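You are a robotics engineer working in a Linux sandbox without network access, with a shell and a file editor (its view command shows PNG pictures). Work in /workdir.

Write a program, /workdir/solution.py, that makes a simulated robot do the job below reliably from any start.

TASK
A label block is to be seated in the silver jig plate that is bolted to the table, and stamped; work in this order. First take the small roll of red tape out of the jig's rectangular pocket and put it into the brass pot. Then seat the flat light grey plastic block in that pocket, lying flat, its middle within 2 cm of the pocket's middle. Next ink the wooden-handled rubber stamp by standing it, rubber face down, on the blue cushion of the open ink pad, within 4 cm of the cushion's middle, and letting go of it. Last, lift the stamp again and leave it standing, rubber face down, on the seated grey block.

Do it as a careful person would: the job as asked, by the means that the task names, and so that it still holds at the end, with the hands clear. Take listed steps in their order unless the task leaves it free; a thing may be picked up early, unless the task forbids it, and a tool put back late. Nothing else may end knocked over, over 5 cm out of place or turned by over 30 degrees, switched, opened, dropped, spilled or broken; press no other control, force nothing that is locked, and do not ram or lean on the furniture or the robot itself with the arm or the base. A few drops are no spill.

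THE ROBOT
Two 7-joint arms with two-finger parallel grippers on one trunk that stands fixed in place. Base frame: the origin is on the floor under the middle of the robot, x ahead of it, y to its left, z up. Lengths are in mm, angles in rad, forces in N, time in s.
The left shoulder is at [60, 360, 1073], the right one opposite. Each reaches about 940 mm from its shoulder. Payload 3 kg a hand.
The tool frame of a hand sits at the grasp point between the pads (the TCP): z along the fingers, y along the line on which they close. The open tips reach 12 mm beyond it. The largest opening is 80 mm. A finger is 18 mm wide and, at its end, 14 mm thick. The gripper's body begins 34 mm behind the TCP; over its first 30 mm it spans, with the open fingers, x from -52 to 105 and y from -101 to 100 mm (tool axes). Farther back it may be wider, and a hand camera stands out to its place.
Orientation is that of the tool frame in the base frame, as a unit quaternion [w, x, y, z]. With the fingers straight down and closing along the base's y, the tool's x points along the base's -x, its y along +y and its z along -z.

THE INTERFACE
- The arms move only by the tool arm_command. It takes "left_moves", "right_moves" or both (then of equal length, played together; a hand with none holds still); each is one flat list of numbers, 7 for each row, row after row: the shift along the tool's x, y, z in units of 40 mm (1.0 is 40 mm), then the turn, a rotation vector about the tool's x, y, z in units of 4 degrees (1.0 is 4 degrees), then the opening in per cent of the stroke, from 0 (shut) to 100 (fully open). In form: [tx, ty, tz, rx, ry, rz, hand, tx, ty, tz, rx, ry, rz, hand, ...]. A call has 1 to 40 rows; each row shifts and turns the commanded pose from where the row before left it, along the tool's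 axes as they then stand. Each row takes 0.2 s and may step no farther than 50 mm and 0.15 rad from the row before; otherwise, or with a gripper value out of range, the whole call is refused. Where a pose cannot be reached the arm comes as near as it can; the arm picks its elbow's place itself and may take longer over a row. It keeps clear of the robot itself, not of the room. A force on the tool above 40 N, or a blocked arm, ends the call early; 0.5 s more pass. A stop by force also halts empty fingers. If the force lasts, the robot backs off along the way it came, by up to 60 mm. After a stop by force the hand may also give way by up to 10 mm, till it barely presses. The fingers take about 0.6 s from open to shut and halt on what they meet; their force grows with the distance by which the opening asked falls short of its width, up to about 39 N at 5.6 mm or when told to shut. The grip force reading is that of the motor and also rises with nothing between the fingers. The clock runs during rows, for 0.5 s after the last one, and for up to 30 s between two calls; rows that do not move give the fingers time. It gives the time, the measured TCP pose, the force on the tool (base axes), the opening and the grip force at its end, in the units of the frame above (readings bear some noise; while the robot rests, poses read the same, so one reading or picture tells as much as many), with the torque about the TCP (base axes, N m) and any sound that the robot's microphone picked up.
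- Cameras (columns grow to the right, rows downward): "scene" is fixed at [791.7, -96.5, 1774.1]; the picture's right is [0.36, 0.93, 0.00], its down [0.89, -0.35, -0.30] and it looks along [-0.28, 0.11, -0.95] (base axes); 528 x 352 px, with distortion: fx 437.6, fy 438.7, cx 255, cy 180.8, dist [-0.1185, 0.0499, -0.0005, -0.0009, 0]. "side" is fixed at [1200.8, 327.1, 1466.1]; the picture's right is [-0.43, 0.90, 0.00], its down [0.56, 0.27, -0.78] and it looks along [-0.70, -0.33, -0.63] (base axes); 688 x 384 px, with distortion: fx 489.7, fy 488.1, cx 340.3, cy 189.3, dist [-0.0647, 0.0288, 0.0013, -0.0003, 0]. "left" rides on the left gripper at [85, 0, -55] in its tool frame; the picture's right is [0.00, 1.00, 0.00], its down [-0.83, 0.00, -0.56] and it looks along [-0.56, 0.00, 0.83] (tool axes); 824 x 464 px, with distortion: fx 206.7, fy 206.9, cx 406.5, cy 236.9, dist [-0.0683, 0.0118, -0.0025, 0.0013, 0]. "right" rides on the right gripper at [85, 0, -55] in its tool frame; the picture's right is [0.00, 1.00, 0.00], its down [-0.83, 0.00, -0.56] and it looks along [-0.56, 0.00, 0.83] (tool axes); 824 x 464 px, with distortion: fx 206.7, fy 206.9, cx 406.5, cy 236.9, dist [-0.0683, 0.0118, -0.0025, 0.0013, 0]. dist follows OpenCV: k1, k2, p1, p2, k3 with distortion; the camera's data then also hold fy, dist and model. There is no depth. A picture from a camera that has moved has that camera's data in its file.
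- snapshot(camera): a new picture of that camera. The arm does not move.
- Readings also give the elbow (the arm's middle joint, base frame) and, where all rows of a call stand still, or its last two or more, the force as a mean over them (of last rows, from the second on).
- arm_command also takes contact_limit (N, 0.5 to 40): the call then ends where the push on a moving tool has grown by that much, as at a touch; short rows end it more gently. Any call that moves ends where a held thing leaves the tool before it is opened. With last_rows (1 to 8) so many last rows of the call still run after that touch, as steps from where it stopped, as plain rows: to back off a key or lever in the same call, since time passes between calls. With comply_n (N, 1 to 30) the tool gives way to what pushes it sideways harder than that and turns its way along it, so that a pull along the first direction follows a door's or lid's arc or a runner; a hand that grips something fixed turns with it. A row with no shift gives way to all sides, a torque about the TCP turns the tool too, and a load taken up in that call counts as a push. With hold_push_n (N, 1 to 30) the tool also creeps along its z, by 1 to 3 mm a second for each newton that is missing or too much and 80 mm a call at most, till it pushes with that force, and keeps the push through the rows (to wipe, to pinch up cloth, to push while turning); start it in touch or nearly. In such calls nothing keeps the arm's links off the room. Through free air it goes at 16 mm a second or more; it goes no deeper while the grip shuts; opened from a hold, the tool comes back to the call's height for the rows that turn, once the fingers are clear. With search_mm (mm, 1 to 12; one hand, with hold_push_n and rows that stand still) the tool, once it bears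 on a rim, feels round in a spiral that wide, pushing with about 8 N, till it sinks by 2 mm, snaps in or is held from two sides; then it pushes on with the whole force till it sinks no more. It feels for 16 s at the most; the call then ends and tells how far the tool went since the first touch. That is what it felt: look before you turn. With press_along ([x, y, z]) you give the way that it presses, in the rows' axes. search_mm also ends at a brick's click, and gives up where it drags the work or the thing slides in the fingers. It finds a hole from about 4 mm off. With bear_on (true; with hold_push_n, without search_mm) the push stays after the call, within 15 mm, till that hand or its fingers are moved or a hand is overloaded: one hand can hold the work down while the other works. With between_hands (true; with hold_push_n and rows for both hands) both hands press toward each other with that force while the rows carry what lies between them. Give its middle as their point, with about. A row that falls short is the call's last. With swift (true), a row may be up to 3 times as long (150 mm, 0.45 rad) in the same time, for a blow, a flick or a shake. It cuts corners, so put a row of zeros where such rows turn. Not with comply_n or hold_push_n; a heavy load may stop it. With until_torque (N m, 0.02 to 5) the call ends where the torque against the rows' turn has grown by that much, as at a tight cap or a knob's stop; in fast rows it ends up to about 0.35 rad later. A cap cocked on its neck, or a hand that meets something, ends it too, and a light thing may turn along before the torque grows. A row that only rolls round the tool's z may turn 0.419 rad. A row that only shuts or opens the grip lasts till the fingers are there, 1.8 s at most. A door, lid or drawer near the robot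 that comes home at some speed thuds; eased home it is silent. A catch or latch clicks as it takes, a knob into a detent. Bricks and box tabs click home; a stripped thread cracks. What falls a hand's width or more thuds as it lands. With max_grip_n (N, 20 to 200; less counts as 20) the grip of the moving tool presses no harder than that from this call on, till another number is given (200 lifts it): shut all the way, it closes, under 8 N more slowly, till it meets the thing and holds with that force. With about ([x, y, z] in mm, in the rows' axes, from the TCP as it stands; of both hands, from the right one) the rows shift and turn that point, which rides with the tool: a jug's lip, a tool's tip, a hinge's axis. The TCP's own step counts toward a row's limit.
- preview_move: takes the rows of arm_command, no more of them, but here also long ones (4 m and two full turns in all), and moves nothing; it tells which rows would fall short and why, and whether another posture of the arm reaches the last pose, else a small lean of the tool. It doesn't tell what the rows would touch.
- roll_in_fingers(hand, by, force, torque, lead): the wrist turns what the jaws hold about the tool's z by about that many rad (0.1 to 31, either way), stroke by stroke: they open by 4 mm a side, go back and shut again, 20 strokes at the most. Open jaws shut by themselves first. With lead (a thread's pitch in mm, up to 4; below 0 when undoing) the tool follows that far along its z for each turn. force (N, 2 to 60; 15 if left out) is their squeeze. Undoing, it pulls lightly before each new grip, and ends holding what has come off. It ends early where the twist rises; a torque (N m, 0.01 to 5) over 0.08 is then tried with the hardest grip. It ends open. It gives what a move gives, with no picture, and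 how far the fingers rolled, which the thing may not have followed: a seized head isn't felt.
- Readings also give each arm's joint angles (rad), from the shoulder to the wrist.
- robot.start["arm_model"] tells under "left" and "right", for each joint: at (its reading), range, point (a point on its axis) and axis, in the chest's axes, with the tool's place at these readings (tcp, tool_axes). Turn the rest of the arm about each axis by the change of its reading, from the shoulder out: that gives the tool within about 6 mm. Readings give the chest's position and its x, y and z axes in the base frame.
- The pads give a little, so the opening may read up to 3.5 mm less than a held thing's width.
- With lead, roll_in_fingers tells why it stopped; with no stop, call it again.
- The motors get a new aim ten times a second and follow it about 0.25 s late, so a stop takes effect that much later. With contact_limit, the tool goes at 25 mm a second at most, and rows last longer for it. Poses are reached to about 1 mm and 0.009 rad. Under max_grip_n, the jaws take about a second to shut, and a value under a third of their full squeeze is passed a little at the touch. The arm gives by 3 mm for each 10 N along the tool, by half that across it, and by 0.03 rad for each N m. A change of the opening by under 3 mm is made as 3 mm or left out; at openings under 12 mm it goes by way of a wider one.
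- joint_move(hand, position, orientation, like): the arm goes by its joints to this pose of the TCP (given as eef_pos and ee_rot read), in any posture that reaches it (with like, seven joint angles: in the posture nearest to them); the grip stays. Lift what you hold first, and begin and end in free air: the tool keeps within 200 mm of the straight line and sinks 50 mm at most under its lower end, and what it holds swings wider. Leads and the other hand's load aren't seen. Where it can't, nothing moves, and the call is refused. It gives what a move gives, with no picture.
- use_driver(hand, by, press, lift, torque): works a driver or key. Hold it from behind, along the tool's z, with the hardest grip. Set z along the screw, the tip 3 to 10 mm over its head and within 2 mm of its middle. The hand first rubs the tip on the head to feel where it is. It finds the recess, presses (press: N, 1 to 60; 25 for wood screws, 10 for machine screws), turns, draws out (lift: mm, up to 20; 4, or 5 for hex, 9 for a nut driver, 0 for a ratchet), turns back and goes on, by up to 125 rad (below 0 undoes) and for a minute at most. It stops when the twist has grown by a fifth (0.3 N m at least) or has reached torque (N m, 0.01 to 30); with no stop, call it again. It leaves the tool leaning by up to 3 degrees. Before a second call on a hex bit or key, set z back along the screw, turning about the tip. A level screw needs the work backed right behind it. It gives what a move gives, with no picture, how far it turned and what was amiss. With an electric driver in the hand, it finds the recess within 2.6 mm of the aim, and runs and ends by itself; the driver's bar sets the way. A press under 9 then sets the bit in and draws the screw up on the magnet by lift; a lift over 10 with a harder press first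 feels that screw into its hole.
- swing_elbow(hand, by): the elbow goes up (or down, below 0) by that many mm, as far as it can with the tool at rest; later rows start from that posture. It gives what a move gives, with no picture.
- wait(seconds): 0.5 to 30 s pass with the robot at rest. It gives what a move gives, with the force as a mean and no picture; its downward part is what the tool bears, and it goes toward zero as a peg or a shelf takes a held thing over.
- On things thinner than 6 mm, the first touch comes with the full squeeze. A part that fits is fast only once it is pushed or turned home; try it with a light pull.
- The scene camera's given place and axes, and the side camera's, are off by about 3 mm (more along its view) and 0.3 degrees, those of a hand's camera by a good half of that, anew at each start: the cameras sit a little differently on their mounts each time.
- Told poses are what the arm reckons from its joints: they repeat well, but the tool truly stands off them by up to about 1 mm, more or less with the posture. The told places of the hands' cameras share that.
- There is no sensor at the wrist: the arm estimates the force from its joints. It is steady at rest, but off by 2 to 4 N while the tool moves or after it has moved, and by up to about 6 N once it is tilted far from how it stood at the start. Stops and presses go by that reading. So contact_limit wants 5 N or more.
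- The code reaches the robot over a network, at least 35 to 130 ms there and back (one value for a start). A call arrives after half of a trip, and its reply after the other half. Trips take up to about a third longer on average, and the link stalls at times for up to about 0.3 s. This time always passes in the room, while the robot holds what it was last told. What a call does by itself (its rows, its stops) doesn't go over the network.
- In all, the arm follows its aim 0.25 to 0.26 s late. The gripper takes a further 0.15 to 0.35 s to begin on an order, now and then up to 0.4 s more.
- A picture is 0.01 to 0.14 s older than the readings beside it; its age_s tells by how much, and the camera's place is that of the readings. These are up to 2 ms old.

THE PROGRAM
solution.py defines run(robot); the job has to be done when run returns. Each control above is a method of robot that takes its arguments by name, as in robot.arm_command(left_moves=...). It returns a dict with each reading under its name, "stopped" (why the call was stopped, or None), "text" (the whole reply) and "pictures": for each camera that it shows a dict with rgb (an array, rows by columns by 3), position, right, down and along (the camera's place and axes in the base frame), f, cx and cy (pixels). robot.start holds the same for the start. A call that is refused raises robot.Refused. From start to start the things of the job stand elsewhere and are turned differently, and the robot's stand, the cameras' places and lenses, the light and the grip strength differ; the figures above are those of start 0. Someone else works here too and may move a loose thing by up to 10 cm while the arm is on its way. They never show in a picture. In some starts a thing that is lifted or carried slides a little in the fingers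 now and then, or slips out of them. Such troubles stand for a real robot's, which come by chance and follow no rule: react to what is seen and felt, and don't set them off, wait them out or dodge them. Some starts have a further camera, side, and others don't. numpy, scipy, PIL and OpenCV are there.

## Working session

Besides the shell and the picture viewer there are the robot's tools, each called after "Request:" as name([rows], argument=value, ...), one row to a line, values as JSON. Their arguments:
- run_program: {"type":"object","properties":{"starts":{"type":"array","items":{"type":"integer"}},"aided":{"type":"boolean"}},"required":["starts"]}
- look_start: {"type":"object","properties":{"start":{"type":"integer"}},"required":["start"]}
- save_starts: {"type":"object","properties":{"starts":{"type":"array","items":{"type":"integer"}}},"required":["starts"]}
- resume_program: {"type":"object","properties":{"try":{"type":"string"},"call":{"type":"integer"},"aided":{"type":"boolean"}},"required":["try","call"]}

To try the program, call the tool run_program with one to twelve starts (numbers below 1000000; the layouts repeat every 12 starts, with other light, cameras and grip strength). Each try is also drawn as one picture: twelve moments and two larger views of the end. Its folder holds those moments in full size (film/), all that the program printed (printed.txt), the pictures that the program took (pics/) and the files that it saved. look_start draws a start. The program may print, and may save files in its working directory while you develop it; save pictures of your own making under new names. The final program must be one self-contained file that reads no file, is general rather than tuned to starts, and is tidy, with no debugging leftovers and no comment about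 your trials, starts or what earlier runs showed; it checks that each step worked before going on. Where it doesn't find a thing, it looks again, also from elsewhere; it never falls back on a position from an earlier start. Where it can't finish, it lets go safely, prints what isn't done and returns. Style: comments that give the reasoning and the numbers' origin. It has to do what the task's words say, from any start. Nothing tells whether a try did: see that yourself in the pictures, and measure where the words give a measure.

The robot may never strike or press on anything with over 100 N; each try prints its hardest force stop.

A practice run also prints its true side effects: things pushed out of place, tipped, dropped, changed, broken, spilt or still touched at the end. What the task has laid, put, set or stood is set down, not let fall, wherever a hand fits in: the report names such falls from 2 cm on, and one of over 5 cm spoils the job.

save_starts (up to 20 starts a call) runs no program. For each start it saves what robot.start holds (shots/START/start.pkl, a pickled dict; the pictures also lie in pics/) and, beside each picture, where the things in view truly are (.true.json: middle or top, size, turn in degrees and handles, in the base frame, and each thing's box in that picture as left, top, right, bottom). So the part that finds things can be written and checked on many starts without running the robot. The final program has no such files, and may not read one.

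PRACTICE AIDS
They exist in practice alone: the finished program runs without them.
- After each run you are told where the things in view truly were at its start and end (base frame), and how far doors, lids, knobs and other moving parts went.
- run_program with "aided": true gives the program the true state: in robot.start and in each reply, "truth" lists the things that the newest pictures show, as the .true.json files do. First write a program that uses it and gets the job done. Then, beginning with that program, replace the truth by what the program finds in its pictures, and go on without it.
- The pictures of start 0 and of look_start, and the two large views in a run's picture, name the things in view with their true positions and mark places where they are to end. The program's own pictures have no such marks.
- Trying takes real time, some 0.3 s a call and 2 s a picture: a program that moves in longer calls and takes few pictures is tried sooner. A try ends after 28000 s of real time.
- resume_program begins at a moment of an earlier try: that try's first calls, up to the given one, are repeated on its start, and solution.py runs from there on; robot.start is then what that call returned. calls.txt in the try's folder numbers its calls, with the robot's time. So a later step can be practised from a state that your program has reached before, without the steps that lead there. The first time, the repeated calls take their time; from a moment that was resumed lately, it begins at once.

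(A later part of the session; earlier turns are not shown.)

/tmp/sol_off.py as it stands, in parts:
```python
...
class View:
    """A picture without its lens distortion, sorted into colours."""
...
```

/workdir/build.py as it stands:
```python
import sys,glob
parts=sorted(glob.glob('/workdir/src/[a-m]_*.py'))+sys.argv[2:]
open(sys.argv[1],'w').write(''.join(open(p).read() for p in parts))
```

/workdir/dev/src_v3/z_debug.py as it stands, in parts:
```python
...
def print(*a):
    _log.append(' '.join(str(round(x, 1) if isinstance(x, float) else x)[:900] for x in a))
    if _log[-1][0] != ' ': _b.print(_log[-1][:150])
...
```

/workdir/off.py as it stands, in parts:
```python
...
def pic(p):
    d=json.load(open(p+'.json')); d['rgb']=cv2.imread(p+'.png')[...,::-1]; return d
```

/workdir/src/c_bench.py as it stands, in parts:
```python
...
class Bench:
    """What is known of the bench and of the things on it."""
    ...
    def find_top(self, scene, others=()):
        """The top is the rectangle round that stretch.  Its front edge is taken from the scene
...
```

```bash
cd /workdir; cat src/f_job.py
```

```text
# ---------------------------------------------------------------- the job

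class Job:
    def __init__(self, robot):
        self.robot, self.bench = robot, Bench()
        self.things = self.bench.things
        self.arms = [Arm(robot, 'right'), Arm(robot, 'left')]
        self.busy = None  # the arm that is out over the bench
        self.seated = self.inked = False
        self.touched = None  # the block as it was thought to lie at a touch that didn't move it

    # -- getting about and looking

    def travel(self, arm, poses):
        """Bring one arm to the first of these poses, in a posture that is good for the others too.

        The other arm is put out of the way first.  Along straight paths the elbow drifts,
        so an empty hand that would end up awkwardly rises and goes by its joints instead.
        """
        if self.busy is not arm:
            self.retire()
        self.busy = arm
        path, all_round = route(arm, self.bench, poses, spare=float(not arm.held)), self.bench.all_round()
        if not arm.held and not (path and arm.drift(path, all_round) < max(abs(arm.joints[2]) + 0.1, 0.8)):
            # The poses may have shifted a little since they were planned.
            joints = arm.posture_for(poses, all_round) or arm.posture_for(poses, all_round, spare=0.4)
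            if not joints:
                arm.fail(poses[0], 'no posture leads there')
            self.rise(arm)
            arm.swing(arm.aloft(poses[0]), joints)
            path = route(arm, self.bench, poses)
        if not path:
            arm.fail(poses[0], 'no way leads there')
        arm.preview(path + poses[1:2])
        arm.move(*path)

    def rise(self, arm):
        """Up to where a move by the joints is safe.  If a joint's stop is in the way, the hand
        leans less or more, or turns, as it goes; failing that, 220 mm over the bench has to do."""
        tops = [arm.aloft(pose_at(arm.pose[:3], arm.pose[3] + spin, *np.clip(lean * arm.pose[4:], -65, 65)))
                for spin, lean in itertools.product((0, 45, -45), (1.0, 0.5, 0.0, 1.5, 2.5))]
        path = next(filter(None, (route(arm, self.bench, [top]) for top in tops)), None)
        arm.send(arm.rows(path or paths(arm, self.bench, tops[0])[0], 45.0, 7.0))
        if arm.pose[2] < TABLE + 220:
            raise Setback(f'the {arm.side} arm cannot rise')

    def retire(self):
        """The busy arm goes off to its own side, above the cabinet and out of the scene camera's way."""
        if self.busy:
            arm, inward = self.busy, self.bench.inward
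            place = arm.shoulder + 400 * heading(inward + 42 * arm.sign)
            self.travel(arm, [arm.wound(pose_at((place[0], place[1], 1150.0), inward + 20 * arm.sign))])
            self.busy = None

    def scene(self):
        picture = self.robot.snapshot(camera='scene')['pictures']['scene']
        return View(picture, [part for arm in self.arms for part in arm.body()])

    def begin(self):
        """Get the arms out of the picture, then chart the bench."""
        self.bench.find_top(self.scene())
        for self.busy in self.arms:
            self.busy.set_gap(STROKE)
            self.busy.calibrate()
            self.retire()
        views = [self.scene()] + [arm.view() for arm in self.arms]
        self.bench.find_top(views[0], views[1:])
        missing, shoulders = self.bench.update(views[0], NAMES), [arm.shoulder for arm in self.arms]
        self.bench.chart_fixtures(views, shoulders)
        if missing:  # till it is found, a thing passes for a fixture
            self.survey()
            self.bench.chart_fixtures(views, shoulders)

    def survey(self):
        """Find the things anew; what the scene camera misses, the hands look for."""
        self.retire()
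        bench = self.bench
        # The jig is bolted down, and on the jig the block can't be told from afar.
        settled = ['jig'] + ['block'] * self.block_on_jig()
        wanted = [name for name in NAMES if name not in self.things or name not in settled]
        missing = bench.update(self.scene(), wanted, ['block'], within=np.inf)
        self.seated &= self.block_on_jig()
        left = heading(bench.inward + 90)
        middle = bench.edge - left * (bench.edge @ left) + 130 * heading(bench.inward)
        places = [self.things[name].at for name in (*missing, 'pot', 'jig') if name in self.things]
        for place in places + [middle + offset * left for offset in (0, 250, -250, 500, -500)]:
            if missing and on_map(bench.top, place):
                with contextlib.suppress(Setback):
                    arm = self.view_from_above((*place[:2], TABLE), 240.0)
                    missing = bench.update(arm.view(), missing, within=np.inf)
        if missing:
            raise Setback(f'the {" and the ".join(missing)} cannot be found')

    def block_on_jig(self):
        jig, block = self.things.get('jig'), self.things.get('block')
        return bool(jig and block and jig.covers(block.at, JIG))

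    def look(self, arm, *wanted):
        """Refresh what the hand's camera shows.  What is wanted and not there may have been moved or may
        blend with what is behind it, so it is looked for from higher up, and then by the scene camera."""
        view = arm.view()
        others = ['pad', 'pot', 'stamp'] + ['tape'] * (not self.bench.tape_in_pot())
        if arm.held:
            others = [name for name in others if name != arm.held.name]
            arm.check_hold(view)
        missing = self.bench.update(view, wanted, others)
        if missing and arm.slack(shifted(arm.pose, 70 * UP)) > 5:
            arm.move(shifted(arm.pose, 70 * UP))
            view = arm.view()
            missing = self.bench.update(view, missing)
        if missing:
            missing = self.bench.update(self.scene(), missing)
        if missing:
            raise Setback(f'the {" and the ".join(missing)} is not where it was')
        return view

    def choose(self, options, gap, but=(), arms=None, lift=0.0, then=lambda pose, note: []):
        """The cheapest option that an arm gets down to from `lift` above it, and on from,
        as a plan: (arm, poses, note), the poses being above it, at it, and what follows."""
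        obstacles, all_round, options = self.bench.obstacles(but), self.bench.all_round(), list(options)
        found = [(cost, arm, pose, note) for arm in arms or self.arms
                 for cost, pose, note in ranked(arm, arm.pose, options, gap, obstacles, spread=40.0)]
        for _, arm, pose, note in sorted(found, key=cost_of)[:30]:
            poses = [shifted(pose, lift * UP), pose, *then(pose, note)]
            if route(arm, self.bench, poses) if arm.held else arm.posture_for(poses, all_round):
                return arm, poses, note
        raise Setback('no pose of a hand is free and in reach')

    def view_from_above(self, point, height=190.0):
        """Bring a camera over a point; gives its arm."""
        arm, poses, _ = self.choose(views_from_above(point + height * UP), STROKE)
        self.travel(arm, poses)
        return arm

    def hover_over(self, plan, *needed):
        """Go above the planned pose and look; plan anew till the plan holds at close range.

        Between two equally good plans the pictures' noise decides, so a plan
        that was made from close by stands for as long as nothing has moved.
        """
        arm, poses, note = plan()
        for attempt in range(4):
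            self.travel(arm, poses)
            before, held = dict(self.things), arm.held
            self.look(arm, *needed)
            steady = (attempt > 0 and arm.held is held
                      and all(apart(thing.at, self.things[name].at) < 4 for name, thing in before.items()))
            new_arm, new_poses, new_note = plan()
            change = new_poses[0] - poses[0]
            alike = (new_arm is arm and np.linalg.norm(change[:3]) < 20 and np.abs(change[3:]).max() < 10
                     and route(arm, self.bench, new_poses))
            if alike or not steady:
                arm, poses, note = new_arm, new_poses, new_note
            if alike or steady:
                arm.move(poses[0])
                return arm, poses[1], note
        raise Setback('things do not stay where they are')

    # -- the tape and the stamp: picking up and setting down

    def beneath(self, point):
        """The flat things in or on which a point is."""
        return [key for key, size in (('jig', JIG), ('pad', CUSHION), ('block', BLOCK))
                if self.things[key].covers(point, size)]

    def plan_transfer(self, name, grips, places, target):
        """The best (arm, poses, hold) for a grip after which there is also a place, or None."""
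        thing = self.things[name]
        here = self.bench.obstacles(but=[name, *self.beneath(thing.at)])
        there = self.bench.obstacles(but=[name, *target])
        plans, best, grips = [], np.inf, list(grips(thing))
        for arm in self.arms:
            for cost, pose, held in ranked(arm, arm.pose, grips, opening_for(grips[0][2]), here, spread=np.inf):
                if cost > best + 10:
                    break
                for extra, end, _ in ranked(arm, pose, places(held), opening_for(held), there)[:4]:
                    best = min(best, cost + extra)
                    plans.append((cost + extra, arm, pose, held, end))
        all_round = self.bench.all_round()
        for _, arm, pose, held, end in sorted(plans, key=cost_of)[:80]:
            above = shifted(pose, HOVER * UP)
            poses = [above, pose, above, shifted(end, HOVER * UP), end]
            if arm.posture_for(poses, all_round):
                return arm, poses, held
        return None

    def spots_toward(self, name, start, goal):
        """(cost, place) of bare places on the way to a goal, from which one arm can go on to it."""
        spots = [(cost + 0.05 * (apart(spot, start) + apart(spot, goal))
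                  + min(stretch(arm, spot, 850) + stretch(arm, goal, REACH[name]) for arm in self.arms), spot)
                 for cost, spot in self.bench.free_spots(name)
                 if min(apart(arm.shoulder, spot) for arm in self.arms) < 850]
        return sorted(spots, key=cost_of)[:40]

    def rests_for(self, thing, grips, spots, goal):
        """(cost, pose) of the thing lying as it does on one of the spots, where
        a hand can give it one of the grips, best a hand that also reaches the goal."""
        obstacles = self.bench.obstacles(but=[thing.name])
        for (cost, spot), yaw in itertools.product(spots, range(0, 360, 30)):
            axes = turn('z', yaw) @ thing.axes
            body = np.vstack(SHAPES[thing.name]) @ axes.T
            low, high = body.min(axis=0), body.max(axis=0)
            rest = Thing(thing.name, spot - (*(low + high)[:2] / 2, low[2]), axes)
            options = list(grips(rest))
            costs = [option[0] + stretch(arm, goal, REACH[thing.name]) for arm in self.arms
                     for option in ranked(arm, arm.pose, options, opening_for(options[0][2]), obstacles, 0.0)]
            if costs and (apart(rest.at, thing.at) > 40 or yaw and not thing.upright):
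                yield cost + min(costs), rest

    def stands_for_tape(self, spots):
        tape = self.things['tape']
        standing = Thing('tape', tape.at, turn('x', 90)) if tape.upright else tape
        return list(self.rests_for(standing, grips_on_standing_tape, spots, self.things['pot'].at))

    def ways_for(self, name, goal, places):
        """(grips, places, what is at those places) for the tape or the stamp, the most direct first.

        Where it can't go to its goal in one grip (the tape lies flat, or no arm reaches both ends) it is
        stood on a bare place on the way.  Where it has fallen badly it is first laid somewhere better.
        """
        thing, at = self.things[name], self.things[goal].at
        spots = self.spots_toward(name, thing.at, at)
        if name == 'stamp':
            grips = grips_on_standing_stamp if thing.upright else grips_on_lying_stamp
            for grips in (grips, grips_askew_on_stamp) if thing.upright else (grips,):
                yield grips, places, self.beneath(at)
                yield grips, lambda held: places_on_bench(held, spots), []
        else:
            grips = grips_on_flat_tape if thing.upright else grips_on_standing_tape
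            if not thing.upright:
                yield grips, places, [goal]
            stands = self.stands_for_tape(spots)
            yield grips, lambda held: places_on_edge(held, stands), []
        if name == 'tape' or not thing.upright:
            rests = list(self.rests_for(thing, grips, spots[::2], at))
            yield grips_anyhow, lambda held: places_like(held, rests), []

    def transfer(self, name, goal, places):
        """Take the tape or the stamp a step toward its goal."""
        def plan():
            for grips, way, target in self.ways_for(name, goal, places):
                found = self.plan_transfer(name, grips, way, target)
                if found:
                    return found[0], found[1], (found[2], way, target)
            raise Setback(f'no hand can take the {name} on')

        arm, pose, (held, way, target) = self.hover_over(plan, name)
        self.pick(arm, pose, held)
        self.set_down(arm, way, target)
        self.look(arm, name)

    def pick(self, arm, pose, held):
        arm.set_gap(opening_for(held))
        if arm.feel(pose, 10.0):
            arm.fail(pose, f'it met something on its way down to the {held.name}')
        arm.set_gap(0.0)
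        if abs(arm.gap - grip_width(held)) > 6:
            arm.set_gap(opening_for(held))
            raise Setback(f'the fingers did not close on the {held.name}')
        arm.held = held
        arm.move(shifted(arm.pose, 20 * UP), step=10.0)

    def set_down(self, arm, places, target):
        name = arm.held.name
        # Over the pot the tape has to clear the rim; elsewhere it is kept close to where it goes.
        height = POT_HEIGHT + 12 if 'pot' in target else 25.0
        needed = [key for key in target if key in ('pot', 'pad')]

        def plan():
            return self.choose(places(arm.held), opening_for(arm.held), [name, *target], [arm], height)

        for _ in range(3):
            _, pose, _ = self.hover_over(plan, *needed)
            arm.feel(shifted(pose, -12 * UP))
            if arm.pose[2] < pose[2] + 16:  # it may have slid out of the fingers by as much
                break
            arm.shunned.append(pose)
            arm.move(shifted(pose, height * UP), step=15.0)
        else:
            raise Setback(f'the {name} catches on something on its way down')
        held, arm.held = arm.held, None
        self.things[name] = in_room(held, arm.pose)
        self.things[name].doubt = 8.0
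        arm.set_gap(arm.gap + 7 if 'pot' in target else opening_for(held))
        arm.move(shifted(arm.pose, max(height, HOVER) * UP), step=15.0)

    # -- the block
< truncated lines 289-314 >
...), goal.axes, 15.0)
            if (obstacles.clearance(np.vstack(goal.parts() + rest.parts())) > 20
                    and next(self.ways_to_take([(0.0, goal, goal)], ways), None)):
                yield list(self.ways_to_lay(rest, [inward]))

    def slides_to(self, goal, obstacles):
        """The first leg of a free way for the block: straight, or else along the edge first.  Or None."""
        block, left = self.things['block'], heading(self.bench.inward + 90)
        corner = Thing('block', block.at + left * ((goal.at - block.at) @ left), goal.axes)
        face = SHAPES['block'][0] * (1, 1, 0)

        def room(start, end):
            return [obstacles.clearance(face @ turn('z', start.yaw + share * wrap(end.yaw - start.yaw)).T
                                        + (start.at + share * (end.at - start.at)) * (1, 1, 0))
                    for share in np.linspace(0, 1, 9)]

        for legs in ([block, goal], [block, corner, goal]):
            rooms = [value for start, end in zip(legs, legs[1:]) for value in room(start, end)]
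            if rooms[-1] > 0 and min(rooms) >= min(rooms[0], 10) - CELL - 0.5:  # no tighter than it lies now
                return max(12 - rooms[-1], 0) + 10 * len(legs), legs[1]
        return None

    def ways_to_take(self, stations, ways):
        """Of the stations (cost, the block overhanging, its next pose on the way there) and the ways to lay
        it, the pairs that one arm can join, the best first: (next pose, hand, poses to lay it, rest)."""
        bench, options = self.bench, []
        obstacles, all_round = bench.obstacles(but=['block']), bench.all_round()
        for (price, goal, leg), (cost, hand, laying, rest) in itertools.product(stations, ways):
            taking = Scoop(hand.arm, hand.side, bench.inward, 25).taking(goal.at)
            slack = min(hand.arm.slack(pose) for pose in taking)
            if slack > 15 and obstacles.clearance(placed(hand_points(40), taking[4])) > obstacles.margin:
                failures = sum(apart(taking[0], pose) < 40 for pose in hand.arm.shunned)
                total = price + cost + 0.2 * max(80 - slack, 0) + 60 * failures
                options.append((total, taking, leg, hand, laying, rest))
        return ((leg, hand, laying, rest) for _, taking, leg, hand, laying, rest in sorted(options, key=cost_of)[:60]
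                if hand.arm.posture_for(taking + laying, all_round))

    def station(self):
        """Choose where on the front edge the block is to overhang; gives the best of `ways_to_take`."""
        bench, block = self.bench, self.things['block']
        obstacles, inward = bench.obstacles(but=['block']), heading(bench.inward)
        axes = turn('z', block.yaw + wrap(bench.inward + 90 - block.yaw, 180))
        foot = block.at + inward * (BLOCK[1] / 2 - Scoop.OVERHANG - bench.from_edge(block.at))
        edge = [Thing('block', (*(foot + offset * axes[:, 0])[:2], TABLE), axes) for offset in range(-600, 610, 10)]
        edge = [goal for goal in edge if on_map(bench.inside, goal.at + 100 * inward) > 65]  # not over either end
        legs = [(goal, self.slides_to(goal, obstacles)) for goal in edge]
        stations = [(leg[0] + 0.1 * apart(goal.at, foot), goal, leg[1]) for goal, leg in legs if leg]
        for ways in self.ways_for_block(edge):
            for way in self.ways_to_take(stations, ways):
                return way
        raise Setback('the block has no free way to the edge')

    def plan_press(self, goal, spot, angles=range(0, 360, 30)):
        """Both fingertips on the block about a spot, so that they can go on with it to a goal."""
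        block, obstacles = self.things['block'], self.bench.obstacles(but=['block', 'jig'])
        options = []
        for cost, pose, gap in presses_on(block, spot, angles):
            change = hand_for(in_hand(block, pose), goal.at, goal.axes) - pose
            change[3] = wrap(change[3])
            if min(obstacles.clearance(placed(hand_points(gap), pose + share * change))
                   for share in np.linspace(0, 1, 6)) > obstacles.margin:
                options.append((cost, pose, (gap, change)))
        return self.choose(options, 40, ['block', 'jig'], lift=HOVER, then=lambda pose, note: [pose + note[1]])

    def press(self, *aim):
        """Bring the fingertips down on the block; gives the arm, and its pose for the block at the goal."""
        needed = [] if self.block_on_jig() else ['block']
        arm, pose, (gap, change) = self.hover_over(lambda: self.plan_press(*aim), *needed)
        arm.set_gap(gap)
        arm.move(shifted(pose, 25 * UP))
        if not arm.feel(pose_at((*pose[:2], min(pose[2], pose[2] + change[2]) - 5), *pose[3:])):
            del self.things['block']
            raise Setback('the fingers did not meet the block')
        return arm, pose + change

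    def rub(self, arm, *poses):
        """From a touch, go through the poses on the level and lift off.  Aiming 2.5 mm lower makes the
        arm press with about 7 N; the pads hold the block better than the bench or the jig does, so it
        goes along.  A stop by force only cuts this short, since the block is checked afterwards."""
        level = [pose_at((*pose[:2], arm.pose[2] - 2.5), *pose[3:]) for pose in (arm.pose, *poses)]
        stopped = arm.send(arm.rows(level, 5.0, 3.0))
        if stopped and 'blocked' in stopped:
            arm.fail(poses[-1], stopped)
        arm.move(shifted(arm.pose, 30 * UP), step=15.0)

    def slide(self, goal):
        """Draw the block toward a goal, pressing on the half that stays on the bench."""
        block, spot = self.things['block'], (0.0, 8 * np.sign(goal.axes[:, 1] @ heading(self.bench.inward)))
        for _ in range(2):
            try:
                self.plan_press(goal, spot)
                break
            except Setback:  # no one hand gets all the way, so half of it will do
                goal = Thing('block', (block.at + goal.at) / 2, turn('z', wrap(block.yaw - goal.yaw) / 2) @ goal.axes)
        arm, end = self.press(goal, spot)
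        # Till the fingers were on it someone may have moved it, and from there it could go over the edge.
        # So it has to be seen in its place under the hand, or to have been there at the touch before too.
        block = self.things['block']
        if self.bench.block_in_place(arm.view()) or self.touched and apart(self.touched.at, block.at) < 6:
            self.rub(arm, end)
            self.things['block'], self.touched = Thing('block', goal.at, goal.axes, doubt=15.0), None
        else:
            arm.move(shifted(arm.pose, 30 * UP), step=15.0)
            self.touched = block

    def bring_block_to_edge(self):
        """The block is as wide as the hand opens and too flat to take from above,
        so it is drawn over the bench's edge to be taken by its faces."""
        bench = self.bench
        for _ in range(8):
            block = self.things['block']
            above = block.at + max(30 - bench.from_edge(block.at), 0) * heading(bench.inward)
            view = self.look(self.view_from_above(above), 'block')
            block = self.things['block']
            if apart(block.at, above) > 40:  # it has been moved, and is seen aslant
                continue
            if not bench.fit_edge(view, block.at, 200.0, 25.0) and bench.from_edge(block.at) < 60:
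                raise Setback('the edge of the bench is not in sight')
            goal, *way = self.station()
            if (abs(bench.from_edge(block.at) + Scoop.OVERHANG - BLOCK[1] / 2) < 3
                    and apart(goal.at, block.at) < 12 and abs(wrap(goal.yaw - block.yaw)) < 3):
                return way
            self.slide(goal)
        raise Setback('the block does not follow the fingers')

    def scoop(self, arm, side, laying):
        """Take the overhanging block by its faces.  The fingers slope by 25 degrees, which keeps
        the wrist above the bench; the lower one tips the block up to that slope before they shut."""
        block = self.things['block']
        hand = Scoop(arm, side, self.bench.inward + wrap(block.yaw + 90 - self.bench.inward, 180), 25)
        above, beside, before, under, grip, away = taking = hand.taking(block.at)
        arm.set_gap(40.0)
        self.travel(arm, taking + laying)
        arm.preview([beside, before, under, grip, away])
        arm.move(beside, before, step=20.0)
        taken = not arm.feel(under, 8.0) and not arm.feel(grip, 10.0)
        if taken:
            arm.set_gap(0.0)
            taken = abs(arm.gap - BLOCK[2]) < 4
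        if not taken:
            arm.set_gap(40.0)
            arm.move(*[under] * (arm.pose[2] > under[2] + 8), before, beside, above, step=8.0)
            raise Setback('the fingers did not get hold of the block')
        arm.held = Thing('block', (0, BLOCK[2] / 2, TIP - Scoop.BITE + BLOCK[1] / 2), turn('x', 90))
        arm.move(away, step=10.0)

    def lay(self, arm, poses):
        _, down, *arc, out, away = poses
        self.travel(arm, poses)
        arm.feel(shifted(down, -5 * UP))
        arm.held = None
        arm.set_gap(48.0)
        for pose in arc:
            arm.feel(pose)
        arm.move(shifted(arm.pose, (out - arc[-1])[:3]), step=4.0)
        arm.move(away, step=20.0)

    def fetch_block(self):
        jig = self.things['jig']
        if jig.doubt > 8:
            self.look(self.view_from_above(jig.at), 'jig')
        hand, laying, rest = self.bring_block_to_edge()
        self.scoop(hand.arm, hand.side, laying)
        try:
            self.lay(hand.arm, laying)
        finally:
            if not hand.arm.held:  # laid or slipped: it counts as there till it is seen or felt not to be
                self.things['block'] = rest

    def pocket(self, block):
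        """The block's pose when seated."""
        jig = self.things['jig']
        return Thing('block', jig.at + POCKET[2] * UP, turn('z', block.yaw + wrap(jig.yaw - block.yaw, 180)), 15.0)

    def settle_block(self):
        """Slide the block that lies on the jig till it sinks into the pocket, and feel that it has:
        the fingertips stand near opposite corners, and with an edge on the rim one is 4 mm higher."""
        block = self.things['block'] = self.bench.find_on_jig(self.view_from_above(self.things['jig'].at).view())
        goal = self.pocket(block)
        arm, end = self.press(goal, (0.0, 0.0), (60, 120, 240, 300))
        # Sunk, and seen to be in place: the pocket leaves it 2 mm each way, and the picture errs by 3.
        self.seated = abs(arm.pose[2] - end[2]) < 2 and apart(block.at, goal.at) < 7
        if self.seated:
            arm.move(shifted(arm.pose, 30 * UP), step=15.0)
        else:  # to the pocket and round about it; once it has sunk, the fingers pass over it
            self.rub(arm, *[end + [*goal.axes @ (x, y, 0), twist, 0, 0] for x, y, twist in (
                (0, 0, 0), (0, 3, 0), (3, 3, 1.5), (3, -3, -1.5), (-3, -3, 1.5), (-3, 3, -1.5), (0, 0, 0))])
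        self.things['block'] = goal

    # -- the whole

    def stands_on(self, base, size):
        """Whether the stamp stands there with its rubber, 32 mm wide, inside the edges."""
        stamp, base = self.things.get('stamp'), self.things.get(base)
        return bool(stamp and base and stamp.upright and base.covers(stamp.at, size, -14))

    def still_to_do(self):
        steps = (('putting the tape into the pot', self.bench.tape_in_pot()),
                 ('seating the block in the jig', self.seated),
                 ('inking the stamp', self.inked),
                 ('standing the stamp on the block', self.seated and self.stands_on('block', BLOCK)))
        return [name for name, done in steps if not done]

    def step(self):
        """Do the next thing that is still to do."""
        things = self.things
        if not self.bench.tape_in_pot():
            self.transfer('tape', 'pot', lambda held: places_in_pot(held, things['pot']))
        elif not self.block_on_jig():
            self.fetch_block()
        elif not self.seated:
            self.settle_block()
        elif not self.inked:
            self.transfer('stamp', 'pad', lambda held: places_on_face(held, things['pad'], CUSHION))
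            self.inked = self.stands_on('pad', CUSHION)
        else:
            self.transfer('stamp', 'block', lambda held: places_on_face(held, things['block'], BLOCK))

    def put_away(self, arm):
        """Set down what a hand still holds: the block where it came from, the others on a bare place."""
        name = arm.held.name
        if name == 'block':
            hand = Scoop(arm, 1 if arm.pose[5] < 0 else -1, self.bench.inward, 45)
            self.lay(arm, hand.laying(self.things['block'].at + Scoop.OVERHANG * hand.forward))
        elif name == 'tape':
            stands = self.stands_for_tape(self.spots_toward(name, arm.pose, arm.pose))
            self.set_down(arm, lambda held: places_on_edge(held, stands), [])
        else:
            spots = self.spots_toward(name, arm.pose, arm.pose)
            self.set_down(arm, lambda held: places_on_bench(held, spots), [])

    def back_off(self):
        """After a setback: set down what is still held, lift the hand clear and open it."""
        arm = self.busy
        if not arm:
            return
        for _ in range(2):
            if arm.held:
                with contextlib.suppress(Setback):
                    self.put_away(arm)
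        if arm.held:  # no plan is left: straight down till it rests on something
            arm.send(arm.rows([pose_at((*arm.pose[:2], TABLE), *arm.pose[3:])], 4.0, 2.0), contact_limit=6.0)
            arm.held = None
            arm.set_gap(min(arm.gap + 15, STROKE))
        along = axes_of(arm.pose)[:, 2]
        out = shifted(arm.pose, -25 * along * (along[2] > -0.8))  # fingers that lie low may be under something
        arm.send(arm.rows([out, shifted(out, 60 * UP)], 15.0, 7.0))
        arm.set_gap(STROKE)


def run(robot):
    job, unsure, stuck = Job(robot), True, 0
    for _ in range(60):  # the job has about seven steps; the rest is for setbacks
        try:
            if unsure:
                job.back_off()
                if not job.bench.fixtures:
                    job.begin()
                job.survey()
                if not job.still_to_do():
                    break
            job.step()
            stuck = 0
            unsure = not job.still_to_do()  # the end is checked on a fresh look, with the hands away
        except Setback as setback:
            print(f'A setback: {setback}.')
            unsure, stuck = True, 0 if isinstance(setback, Slip) else stuck + 1
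            if stuck == 10:
                break
        job.bench.margin = MARGIN if stuck < 2 else TIGHT
    if job.still_to_do():
        with contextlib.suppress(Setback):
            job.back_off()
    with contextlib.suppress(Setback):
        job.retire()
    left = job.still_to_do()
    print(f'Not done: {"; ".join(left)}.' if left else 'All done.')
```

View /workdir/runs/033_start2003/pics/012_scene.png

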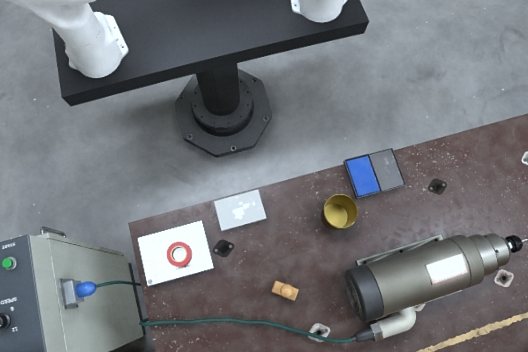

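```bash
cd /workdir; cat off.py; cat dev/rerun.py; cat t_scene.py | head -60; cat src/z_debug.py; cat runs/033_start2003/calls.txt | head -20
```

```text
import json,cv2,numpy as np,subprocess,importlib,sys
subprocess.run(['python3','build.py','/tmp/sol_off.py']); sys.path.insert(0,'/tmp')
import sol_off as S
def pic(p):
    d=json.load(open(p+'.json')); d['rgb']=cv2.imread(p+'.png')[...,::-1]; return d
# replays a debug run's replies into the program, offline
import sys,glob,pickle; sys.path.insert(0,'/workdir')
from off import *
np.set_printoptions(precision=1,suppress=True,linewidth=200)
class Done(Exception): pass
class Replay:
    class Refused(Exception): pass
    def __init__(s,r,last):
        s.start=pickle.load(open(f"shots/{r.split('start')[1]}/start.pkl",'rb')); s.calls=pickle.load(open(f'{r}/calls.pkl','rb')); s.n=0; s.last=last
        s.pics=iter([f[:-4] for f in sorted(glob.glob(f'{r}/pics/*.png')) if '/000_' not in f])
    def __getattr__(s,k):
        def g(**kw):
            if s.n>=s.last: raise Done
            n,kind,_,x=s.calls[s.n]; s.n+=1; assert kind==k,(n,kind,k)
            if k=='snapshot': return {'pictures':{kw['camera']:pic(next(s.pics))}}
            return {**x,'text':'ok'}
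        return g
def upto(r,last):
    rob=Replay(r,last); job=S.Job(rob); J=S.Job; S.Job=lambda _:job
    try: S.run(rob)
    except Done: pass
    finally: S.Job=J
    return job
import sys,time,os; os.system('python3 build.py /tmp/sol.py'); sys.path.insert(0,'/tmp')
from sol import *; import data
np.set_printoptions(precision=1,suppress=True,linewidth=200)
TN={'tape':'tape','pot':'pot','stamp':'stamp','pad':'cushion','block':'block','jig':'jig'}
for s in ([int(a) for a in sys.argv[1:]] or data.starts()):
    st=data.start(s); T=data.truth_of(s); t0=time.time()
    v=View(st['pictures']['scene']); b=Bench(); b.find_top([v])
    out=f"{s:6d} n{wrap(b.inward-T['jig'][3]-90):5.1f} e{b.from_edge(T['jig'][:3])-110:5.1f}"
    for n in ('pad','jig','block','pot','tape','stamp'):
        th=b.find_plate(v,n) if n in('jig','block') else b.find_coloured(v,n)
        if th is None: out+=f' |{n} ---- MISS ----'; continue
        b.things[n]=th; t=T[TN[n]]
        out+=f" |{n} {apart(th.at,t):4.1f}"+(f" {wrap(th.yaw-t[3],360 if n=='pad' else 180):4.0f}" if n not in('pot','tape') else '')+f" {th.overlap:.2f}"+('' if th.upright else ' LYING')
    print(out,f'{time.time()-t0:.1f}s')

# ======================= debug only
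import time as _time, pickle as _pickle, builtins as _b
np.set_printoptions(precision=1, suppress=True, linewidth=220)
_TN = {'tape': 'insulating tape', 'pot': 'brass oil pot', 'block': 'plastic test coupon', 'jig': 'pocket of the coupon jig', 'stamp': 'rubber stamp', 'pad': 'ink pad'}
_S = {'truth': [], 'n': 0, 't': 0, 'pics': [], 'calls': []}
def _true(name):
    for t in _S['truth'] or []:
        if t['name'] == _TN[name] and (('top' in t) == (name in ('jig', 'pad'))): return t
class _Robot:
    def __init__(s, robot): s.r = robot; s.start = robot.start; s.Refused = robot.Refused; _S['truth'] = robot.start.get('truth')
    def __getattr__(s, k):
        f = getattr(s.r, k)
        def g(**kw):
            r = f(**kw); _S['n'] += 1; _S['t'] = r.get('time_s', _S['t'])
            _S['calls'].append((_S['n'], k, kw, {q: v for q, v in r.items() if q.startswith(('left_', 'right_')) or q == 'stopped'}))
            if k == 'snapshot':
                _S['truth'] = r.get('truth'); _S['pic'] = r['pictures'][kw['camera']]
                _S['pics'].append((_S['n'], kw['camera'], _S['pic']['position'], {n: _true(n) for n in _TN}))
                for n in _TN:
                    t = _true(n)
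                    if t:
                        c = np.array(t.get('centre', t.get('top'))); o = _S.get(n)
                        if o is None or np.linalg.norm(o - c) > 1.5: print(f"      true {n} {c} yaw {t['yaw']:.0f} tilt {t.get('tilt', 0):.0f}  [{_S['n']}]"); _S[n] = c
            if k == 'joint_move': print(f"      hop {kw['hand']} off {np.degrees(np.abs(np.array(r[kw['hand'] + '_joint angles']) - kw['like']).max()):.0f}")
            if r.get('stopped') and 'as much as was asked' not in r['stopped']: print('      STOP', _S['n'], r['stopped'])
            if k == 'arm_command' and 'sound' in r['text'].lower(): print('      SOUND', _S['n'], [l for l in r['text'].split('\n') if 'sound' in l.lower()])
            return r
        return g
_update = Bench.update
def _upd(self, view, wanted, others=(), **k):
    old = dict(self.things); found = _update(self, view, wanted, others, **k); out = ''
    for n in NAMES:
        th = self.things.get(n)
        if th is not None and th is not old.get(n):
            t = _true(n); out += f' | {n}'
            if t:
                c = np.array(t.get('centre', t.get('top'))); mid = th.at + th.axes @ [0, 0, 39 if n == 'stamp' else 0]
                out += f" e{(mid - c)[:2]}" + (f" {wrap(th.yaw - t['yaw'], 180):.1f}d" if n not in ('pot', 'tape') else '')
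            else: out += f' {th.at} {th.yaw:.0f}'
            out += f" ±{th.doubt:.0f}" + ('' if th.upright else ' LYING')
    print(f"    see[{_S['n']}]{out}", *(['MISSING', found] if found else []))
    return found
Bench.update = _upd
def _trace(cls, name):
    f = getattr(cls, name)
    def g(self, *a, **k):
        print(f"  > {name} [{_S['n']}] t={_S['t']:.0f}", *[x.side if isinstance(x, Arm) else x for x in a if isinstance(x, (str, np.ndarray, Arm, int))], *([a[1][1]] if name == 'lay' else [a[0].at, a[0].yaw] if name == 'press' else []))
        return f(self, *a, **k)
    setattr(cls, name, g)
for _n in ('transfer', 'pick', 'set_down', 'press', 'scoop', 'lay', 'settle_block', 'survey', 'put_away'): _trace(Job, _n)
_ch = Arm.check_hold
def _check(self, view):
    h0 = self.held; _ch(self, view); h = self.held; t = _true(h.name); th = in_room(h, self.pose)
    e = th.at + th.axes @ [0, 0, 39 if h.name == 'stamp' else 0] - t['centre'] if t else None
    print(f"    hold {h.name}", f"moved {h.at - h0.at} {np.degrees(np.arcsin((h.axes @ h0.axes.T)[0, 2])):.1f}d" if h is not h0 else '', f"err {e} tilt {np.degrees(np.arccos(min(abs(th.axes[2, 2]), 1))):.0f} true {t and t['tilt']}")
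Arm.check_hold = _check
_feel = Arm.feel
def _f(self, pose, force=6.0):
    r = _feel(self, pose, force)
    if r: print(f"    touch [{_S['n']}] short by {self.pose[:3] - pose[:3]}")
    return r
Arm.feel = _f
_move = Arm.move
def _m(self, *poses, **k):
    q = self.chain.follow(self.joints, [self.pose, *poses], Obstacles([(0, np.zeros(GRID.shape[:2]))], 0)) if len(poses) > 4 else None
    _move(self, *poses, **k)
    if q is not None and np.abs(q - self.joints).max() > 0.2: print('      MODEL', np.degrees(q).round(), np.degrees(self.joints).round())
Arm.move = _m
_rub = Job.rub
def _r(self, arm, *poses):
    print(f"    rub dz {arm.pose[2] - poses[-1][2]:.1f} by {(poses[-1] - arm.pose)[[0, 1, 3]]}"); _rub(self, arm, *poses)
Job.rub = _r
_foj = Bench.find_on_jig
def _fj(self, view):
    th = _foj(self, view); t = _true('block'); j = self.things['jig']
    print('    on jig', j.local(th.at)[:2], round(wrap(th.yaw - j.yaw, 180), 1), 'err', t and (th.at - t['centre'])[:2]); return th
Bench.find_on_jig = _fj
_log = []
def print(*a):
    _log.append(' '.join(str(round(x, 1) if isinstance(x, float) else x)[:900] for x in a))
    if _log[-1][0] != ' ': _b.print(_log[-1][:150])
_run = run
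def run(robot):
    try: _run(_Robot(robot))
    except Exception:
        import traceback; print(traceback.format_exc()[-900:])
    print('END t', _S['t'], 'calls', _S['n'], 'cpu', round(_time.process_time()))
    open('log.txt', 'w').write('\n'.join(_log) + '\n'); _pickle.dump(_S['pics'], open('pics.pkl', 'wb')); _pickle.dump(_S['calls'], open('calls.pkl', 'wb'))
_bip = Bench.block_in_place
def _bi(self, view):
    r = _bip(self, view); t = _true('block'); print(f"    under hand[{_S['n']}]", r, 'off', t and (self.things['block'].at - t['centre'])[:2]); return r
Bench.block_in_place = _bi
1 0.1 s snapshot
2 1.0 s arm_command
3 1.2 s snapshot
4 1.5 s preview_move
5 7.1 s arm_command
6 7.9 s arm_command
7 8.1 s snapshot
8 8.4 s preview_move
9 13.0 s arm_command
10 13.1 s snapshot
11 13.3 s snapshot
12 13.5 s snapshot
13 16.3 s snapshot
14 18.9 s snapshot
15 21.2 s snapshot
16 23.4 s snapshot
17 25.7 s snapshot
18 27.9 s snapshot
19 30.4 s snapshot
20 33.0 s snapshot
```

```bash
cd /workdir; cat > /tmp/t1.py <<'E'
import sys; sys.path.insert(0,'/workdir')
from off import *
import numpy as np, cv2
d='runs/033_start2003/pics/'
ims=[]
for n in ['001_scene','012_scene','013_right','014_left']:
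    p=pic(d+n+'.png')
    v=S.View(p)
    ims.append(v)
    print(n, v.table.mean())
b=S.Bench()
for sc,oth in ((ims[0],[]),(ims[1],ims[2:])):
    b.find_top(sc,oth)
    print(b.inward,b.edge,b.top.sum(),b.extent.sum())
out=np.hstack([np.dstack([v.table*255,v.grey*255,v.light]).astype(np.uint8) for v in ims[:2]])
cv2.imwrite('/tmp/a.png',out[...,::-1])
E
python3 /tmp/t1.py
```

```text
Traceback (most recent call last):
  File "/tmp/t1.py", line 7, in <module>
    p=pic(d+n+'.png')
  File "/workdir/off.py", line 5, in pic
    d=json.load(open(p+'.json')); d['rgb']=cv2.imread(p+'.png')[...,::-1]; return d
                ~~~~^^^^^^^^^^^
FileNotFoundError: [Errno 2] No such file or directory: 'runs/033_start2003/pics/001_scene.png.json'
```

```bash
cd /workdir; sed -i "s/pic(d+n+'.png')/pic(d+n)/" /tmp/t1.py; python3 /tmp/t1.py
```

```text
001_scene 0.02856069612310944
012_scene 0.01782824780397596
013_right 0.08490639356153501
014_left 0.15624028530966116
-6.236410276910101 [ 838.73750189 -139.88714959  780.        ] 1318 1794
-15.35809017299818 [ 924.67708506 -192.60477443  780.        ] 8964 11722
```

View /tmp/a.png

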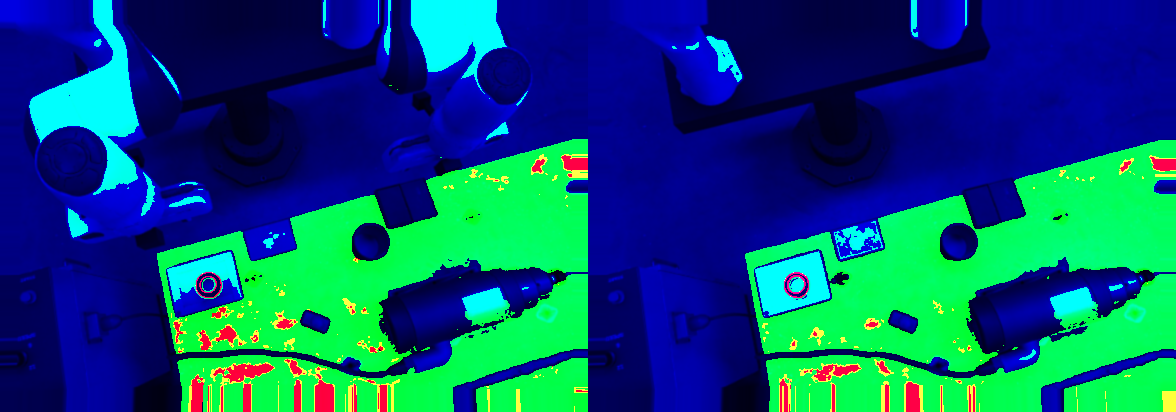

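```bash
cd /workdir; cat > dev/t_cast0.py <<'E'
import sys,glob,os; sys.path.insert(0,'/workdir')
import numpy as np, cv2
def logs(f):
    rgb=cv2.GaussianBlur(cv2.imread(f)[...,::-1].astype(np.float32),(0,0),0.6)
    log=np.log(rgb+4); return rgb,log[...,0]-log[...,1],log[...,2]-log[...,1]
def old(rgb,red,blue,cast=(0.04,-0.06)):
    bright=(rgb[...,1]>70)&(rgb.max(axis=2)<=249); cast=np.array(cast)
    for radius in (0.12,0.08,0.05,0.04):
        near=bright&(np.hypot(red-cast[0],blue-cast[1])<radius)
        if near.any(): cast=np.array([np.median(red[near]),np.median(blue[near])])
    return cast,near.mean()
if __name__=='__main__':
    seen={}
    for d in sorted(glob.glob('runs/*_start*'))+sorted(glob.glob('shots/*')):
        s=int(d.split('start')[-1].split('/')[-1])
        if os.path.exists(d+'/pics/000_scene.png'): seen[s]=d
    print(len(seen))
    for s,d in sorted(seen.items()):
        out=f'{s:6d}'
        for c in ('scene','right','left'):
            f=d+f'/pics/000_{c}.png'
            rgb,red,blue=logs(f); cast,sh=old(rgb,red,blue)
            out+=f' | {cast[0]:5.2f} {cast[1]:5.2f} {sh:.2f}'
        print(out)
E
python3 dev/t_cast0.py > /tmp/c.txt; head -1 /tmp/c.txt; python3 - <<'E'
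import numpy as np
r=[l.replace('|','').split() for l in open('/tmp/c.txt')][1:]
a=np.array(r,float)
print(a[:,1:].min(0)); print(a[:,1:].max(0)); print(a[:,1:].mean(0).round(3)); print(a[:,1:].std(0).round(3))
for k in (1,2): 
    i=np.argsort(a[:,k]); print(a[i[:5]]); print(a[i[-5:]])
print(a[a[:,0]==2003])
print(np.corrcoef(a[:,[1,2,4,5,7,8]].T).round(2))
E
```

```text
101
[-0.04 -0.14  0.13 -0.04 -0.14  0.09 -0.03 -0.18  0.33]
[0.15 0.02 0.54 0.12 0.02 0.59 0.17 0.03 0.6 ]
[ 0.043 -0.054  0.402  0.043 -0.064  0.505  0.046 -0.064  0.512]
[0.032 0.035 0.053 0.033 0.034 0.058 0.032 0.034 0.047]
[[ 4.8e+01 -4.0e-02  1.0e-02  4.2e-01  3.0e-02 -3.0e-02  5.6e-01  2.0e-02
   3.0e-02  4.8e-01]
 [ 2.3e+01 -3.0e-02  1.0e-02  3.4e-01  1.0e-02 -1.0e-02  5.4e-01 -2.0e-02
  -4.0e-02  5.1e-01]
 [ 3.6e+01 -3.0e-02 -4.0e-02  4.7e-01  2.0e-02 -7.0e-02  4.9e-01  3.0e-02
  -6.0e-02  5.4e-01]
 [ 5.1e+01 -2.0e-02  1.0e-02  4.1e-01  1.0e-02 -3.0e-02  4.7e-01 -1.0e-02
  -2.0e-02  5.0e-01]
 [ 4.6e+01 -1.0e-02  0.0e+00  4.3e-01  1.0e-02 -4.0e-02  5.0e-01 -2.0e-02
  -3.0e-02  5.2e-01]]
[[ 1.0100e+03  9.0000e-02 -1.2000e-01  3.7000e-01  1.1000e-01 -1.2000e-01
   5.1000e-01  6.0000e-02 -9.0000e-02  4.5000e-01]
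 [ 8.8888e+04  9.0000e-02 -1.2000e-01  3.3000e-01  6.0000e-02 -1.2000e-01
   4.9000e-01  9.0000e-02 -1.4000e-01  5.2000e-01]
 [ 1.0510e+03  9.0000e-02 -1.1000e-01  4.4000e-01  1.0000e-01 -1.1000e-01
   5.4000e-01  1.1000e-01 -1.2000e-01  5.1000e-01]
 [ 7.7777e+04  9.0000e-02 -8.0000e-02  4.8000e-01  3.0000e-02 -4.0000e-02
   5.1000e-01  7.0000e-02 -8.0000e-02  5.9000e-01]
 [ 1.0080e+03  1.5000e-01 -1.1000e-01  4.2000e-01  8.0000e-02 -7.0000e-02
   4.7000e-01  6.0000e-02 -7.0000e-02  5.1000e-01]]
[[ 5.0000e+01  9.0000e-02 -1.4000e-01  4.0000e-01  7.0000e-02 -1.4000e-01
   4.4000e-01  1.7000e-01 -1.8000e-01  5.0000e-01]
 [ 3.0000e+00  9.0000e-02 -1.2000e-01  4.0000e-01  7.0000e-02 -1.0000e-01
   5.4000e-01  7.0000e-02 -9.0000e-02  3.3000e-01]
 [ 8.8888e+04  9.0000e-02 -1.2000e-01  3.3000e-01  6.0000e-02 -1.2000e-01
   4.9000e-01  9.0000e-02 -1.4000e-01  5.2000e-01]
 [ 1.0100e+03  9.0000e-02 -1.2000e-01  3.7000e-01  1.1000e-01 -1.2000e-01
   5.1000e-01  6.0000e-02 -9.0000e-02  4.5000e-01]
 [ 1.0080e+03  1.5000e-01 -1.1000e-01  4.2000e-01  8.0000e-02 -7.0000e-02
   4.7000e-01  6.0000e-02 -7.0000e-02  5.1000e-01]]
[[ 5.100e+01 -2.000e-02  1.000e-02  4.100e-01  1.000e-02 -3.000e-02
   4.700e-01 -1.000e-02 -2.000e-02  5.000e-01]
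 [ 4.800e+01 -4.000e-02  1.000e-02  4.200e-01  3.000e-02 -3.000e-02
   5.600e-01  2.000e-02  3.000e-02  4.800e-01]
 [ 2.300e+01 -3.000e-02  1.000e-02  3.400e-01  1.000e-02 -1.000e-02
   5.400e-01 -2.000e-02 -4.000e-02  5.100e-01]
 [ 1.600e+01  1.000e-02  1.000e-02  4.000e-01  4.000e-02 -3.000e-02
   5.300e-01  1.000e-02 -2.000e-02  5.200e-01]
 [ 2.003e+03  9.000e-02  2.000e-02  1.300e-01 -1.000e-02  0.000e+00
   5.100e-01  0.000e+00 -1.000e-02  5.000e-01]]
[[ 2.003e+03  9.000e-02  2.000e-02  1.300e-01 -1.000e-02  0.000e+00
   5.100e-01  0.000e+00 -1.000e-02  5.000e-01]]
[[ 1.   -0.67  0.47 -0.43  0.53 -0.45]
 [-0.67  1.   -0.43  0.76 -0.55  0.78]
 [ 0.47 -0.43  1.   -0.64  0.52 -0.35]
 [-0.43  0.76 -0.64  1.   -0.47  0.71]
 [ 0.53 -0.55  0.52 -0.47  1.   -0.66]
 [-0.45  0.78 -0.35  0.71 -0.66  1.  ]]
```

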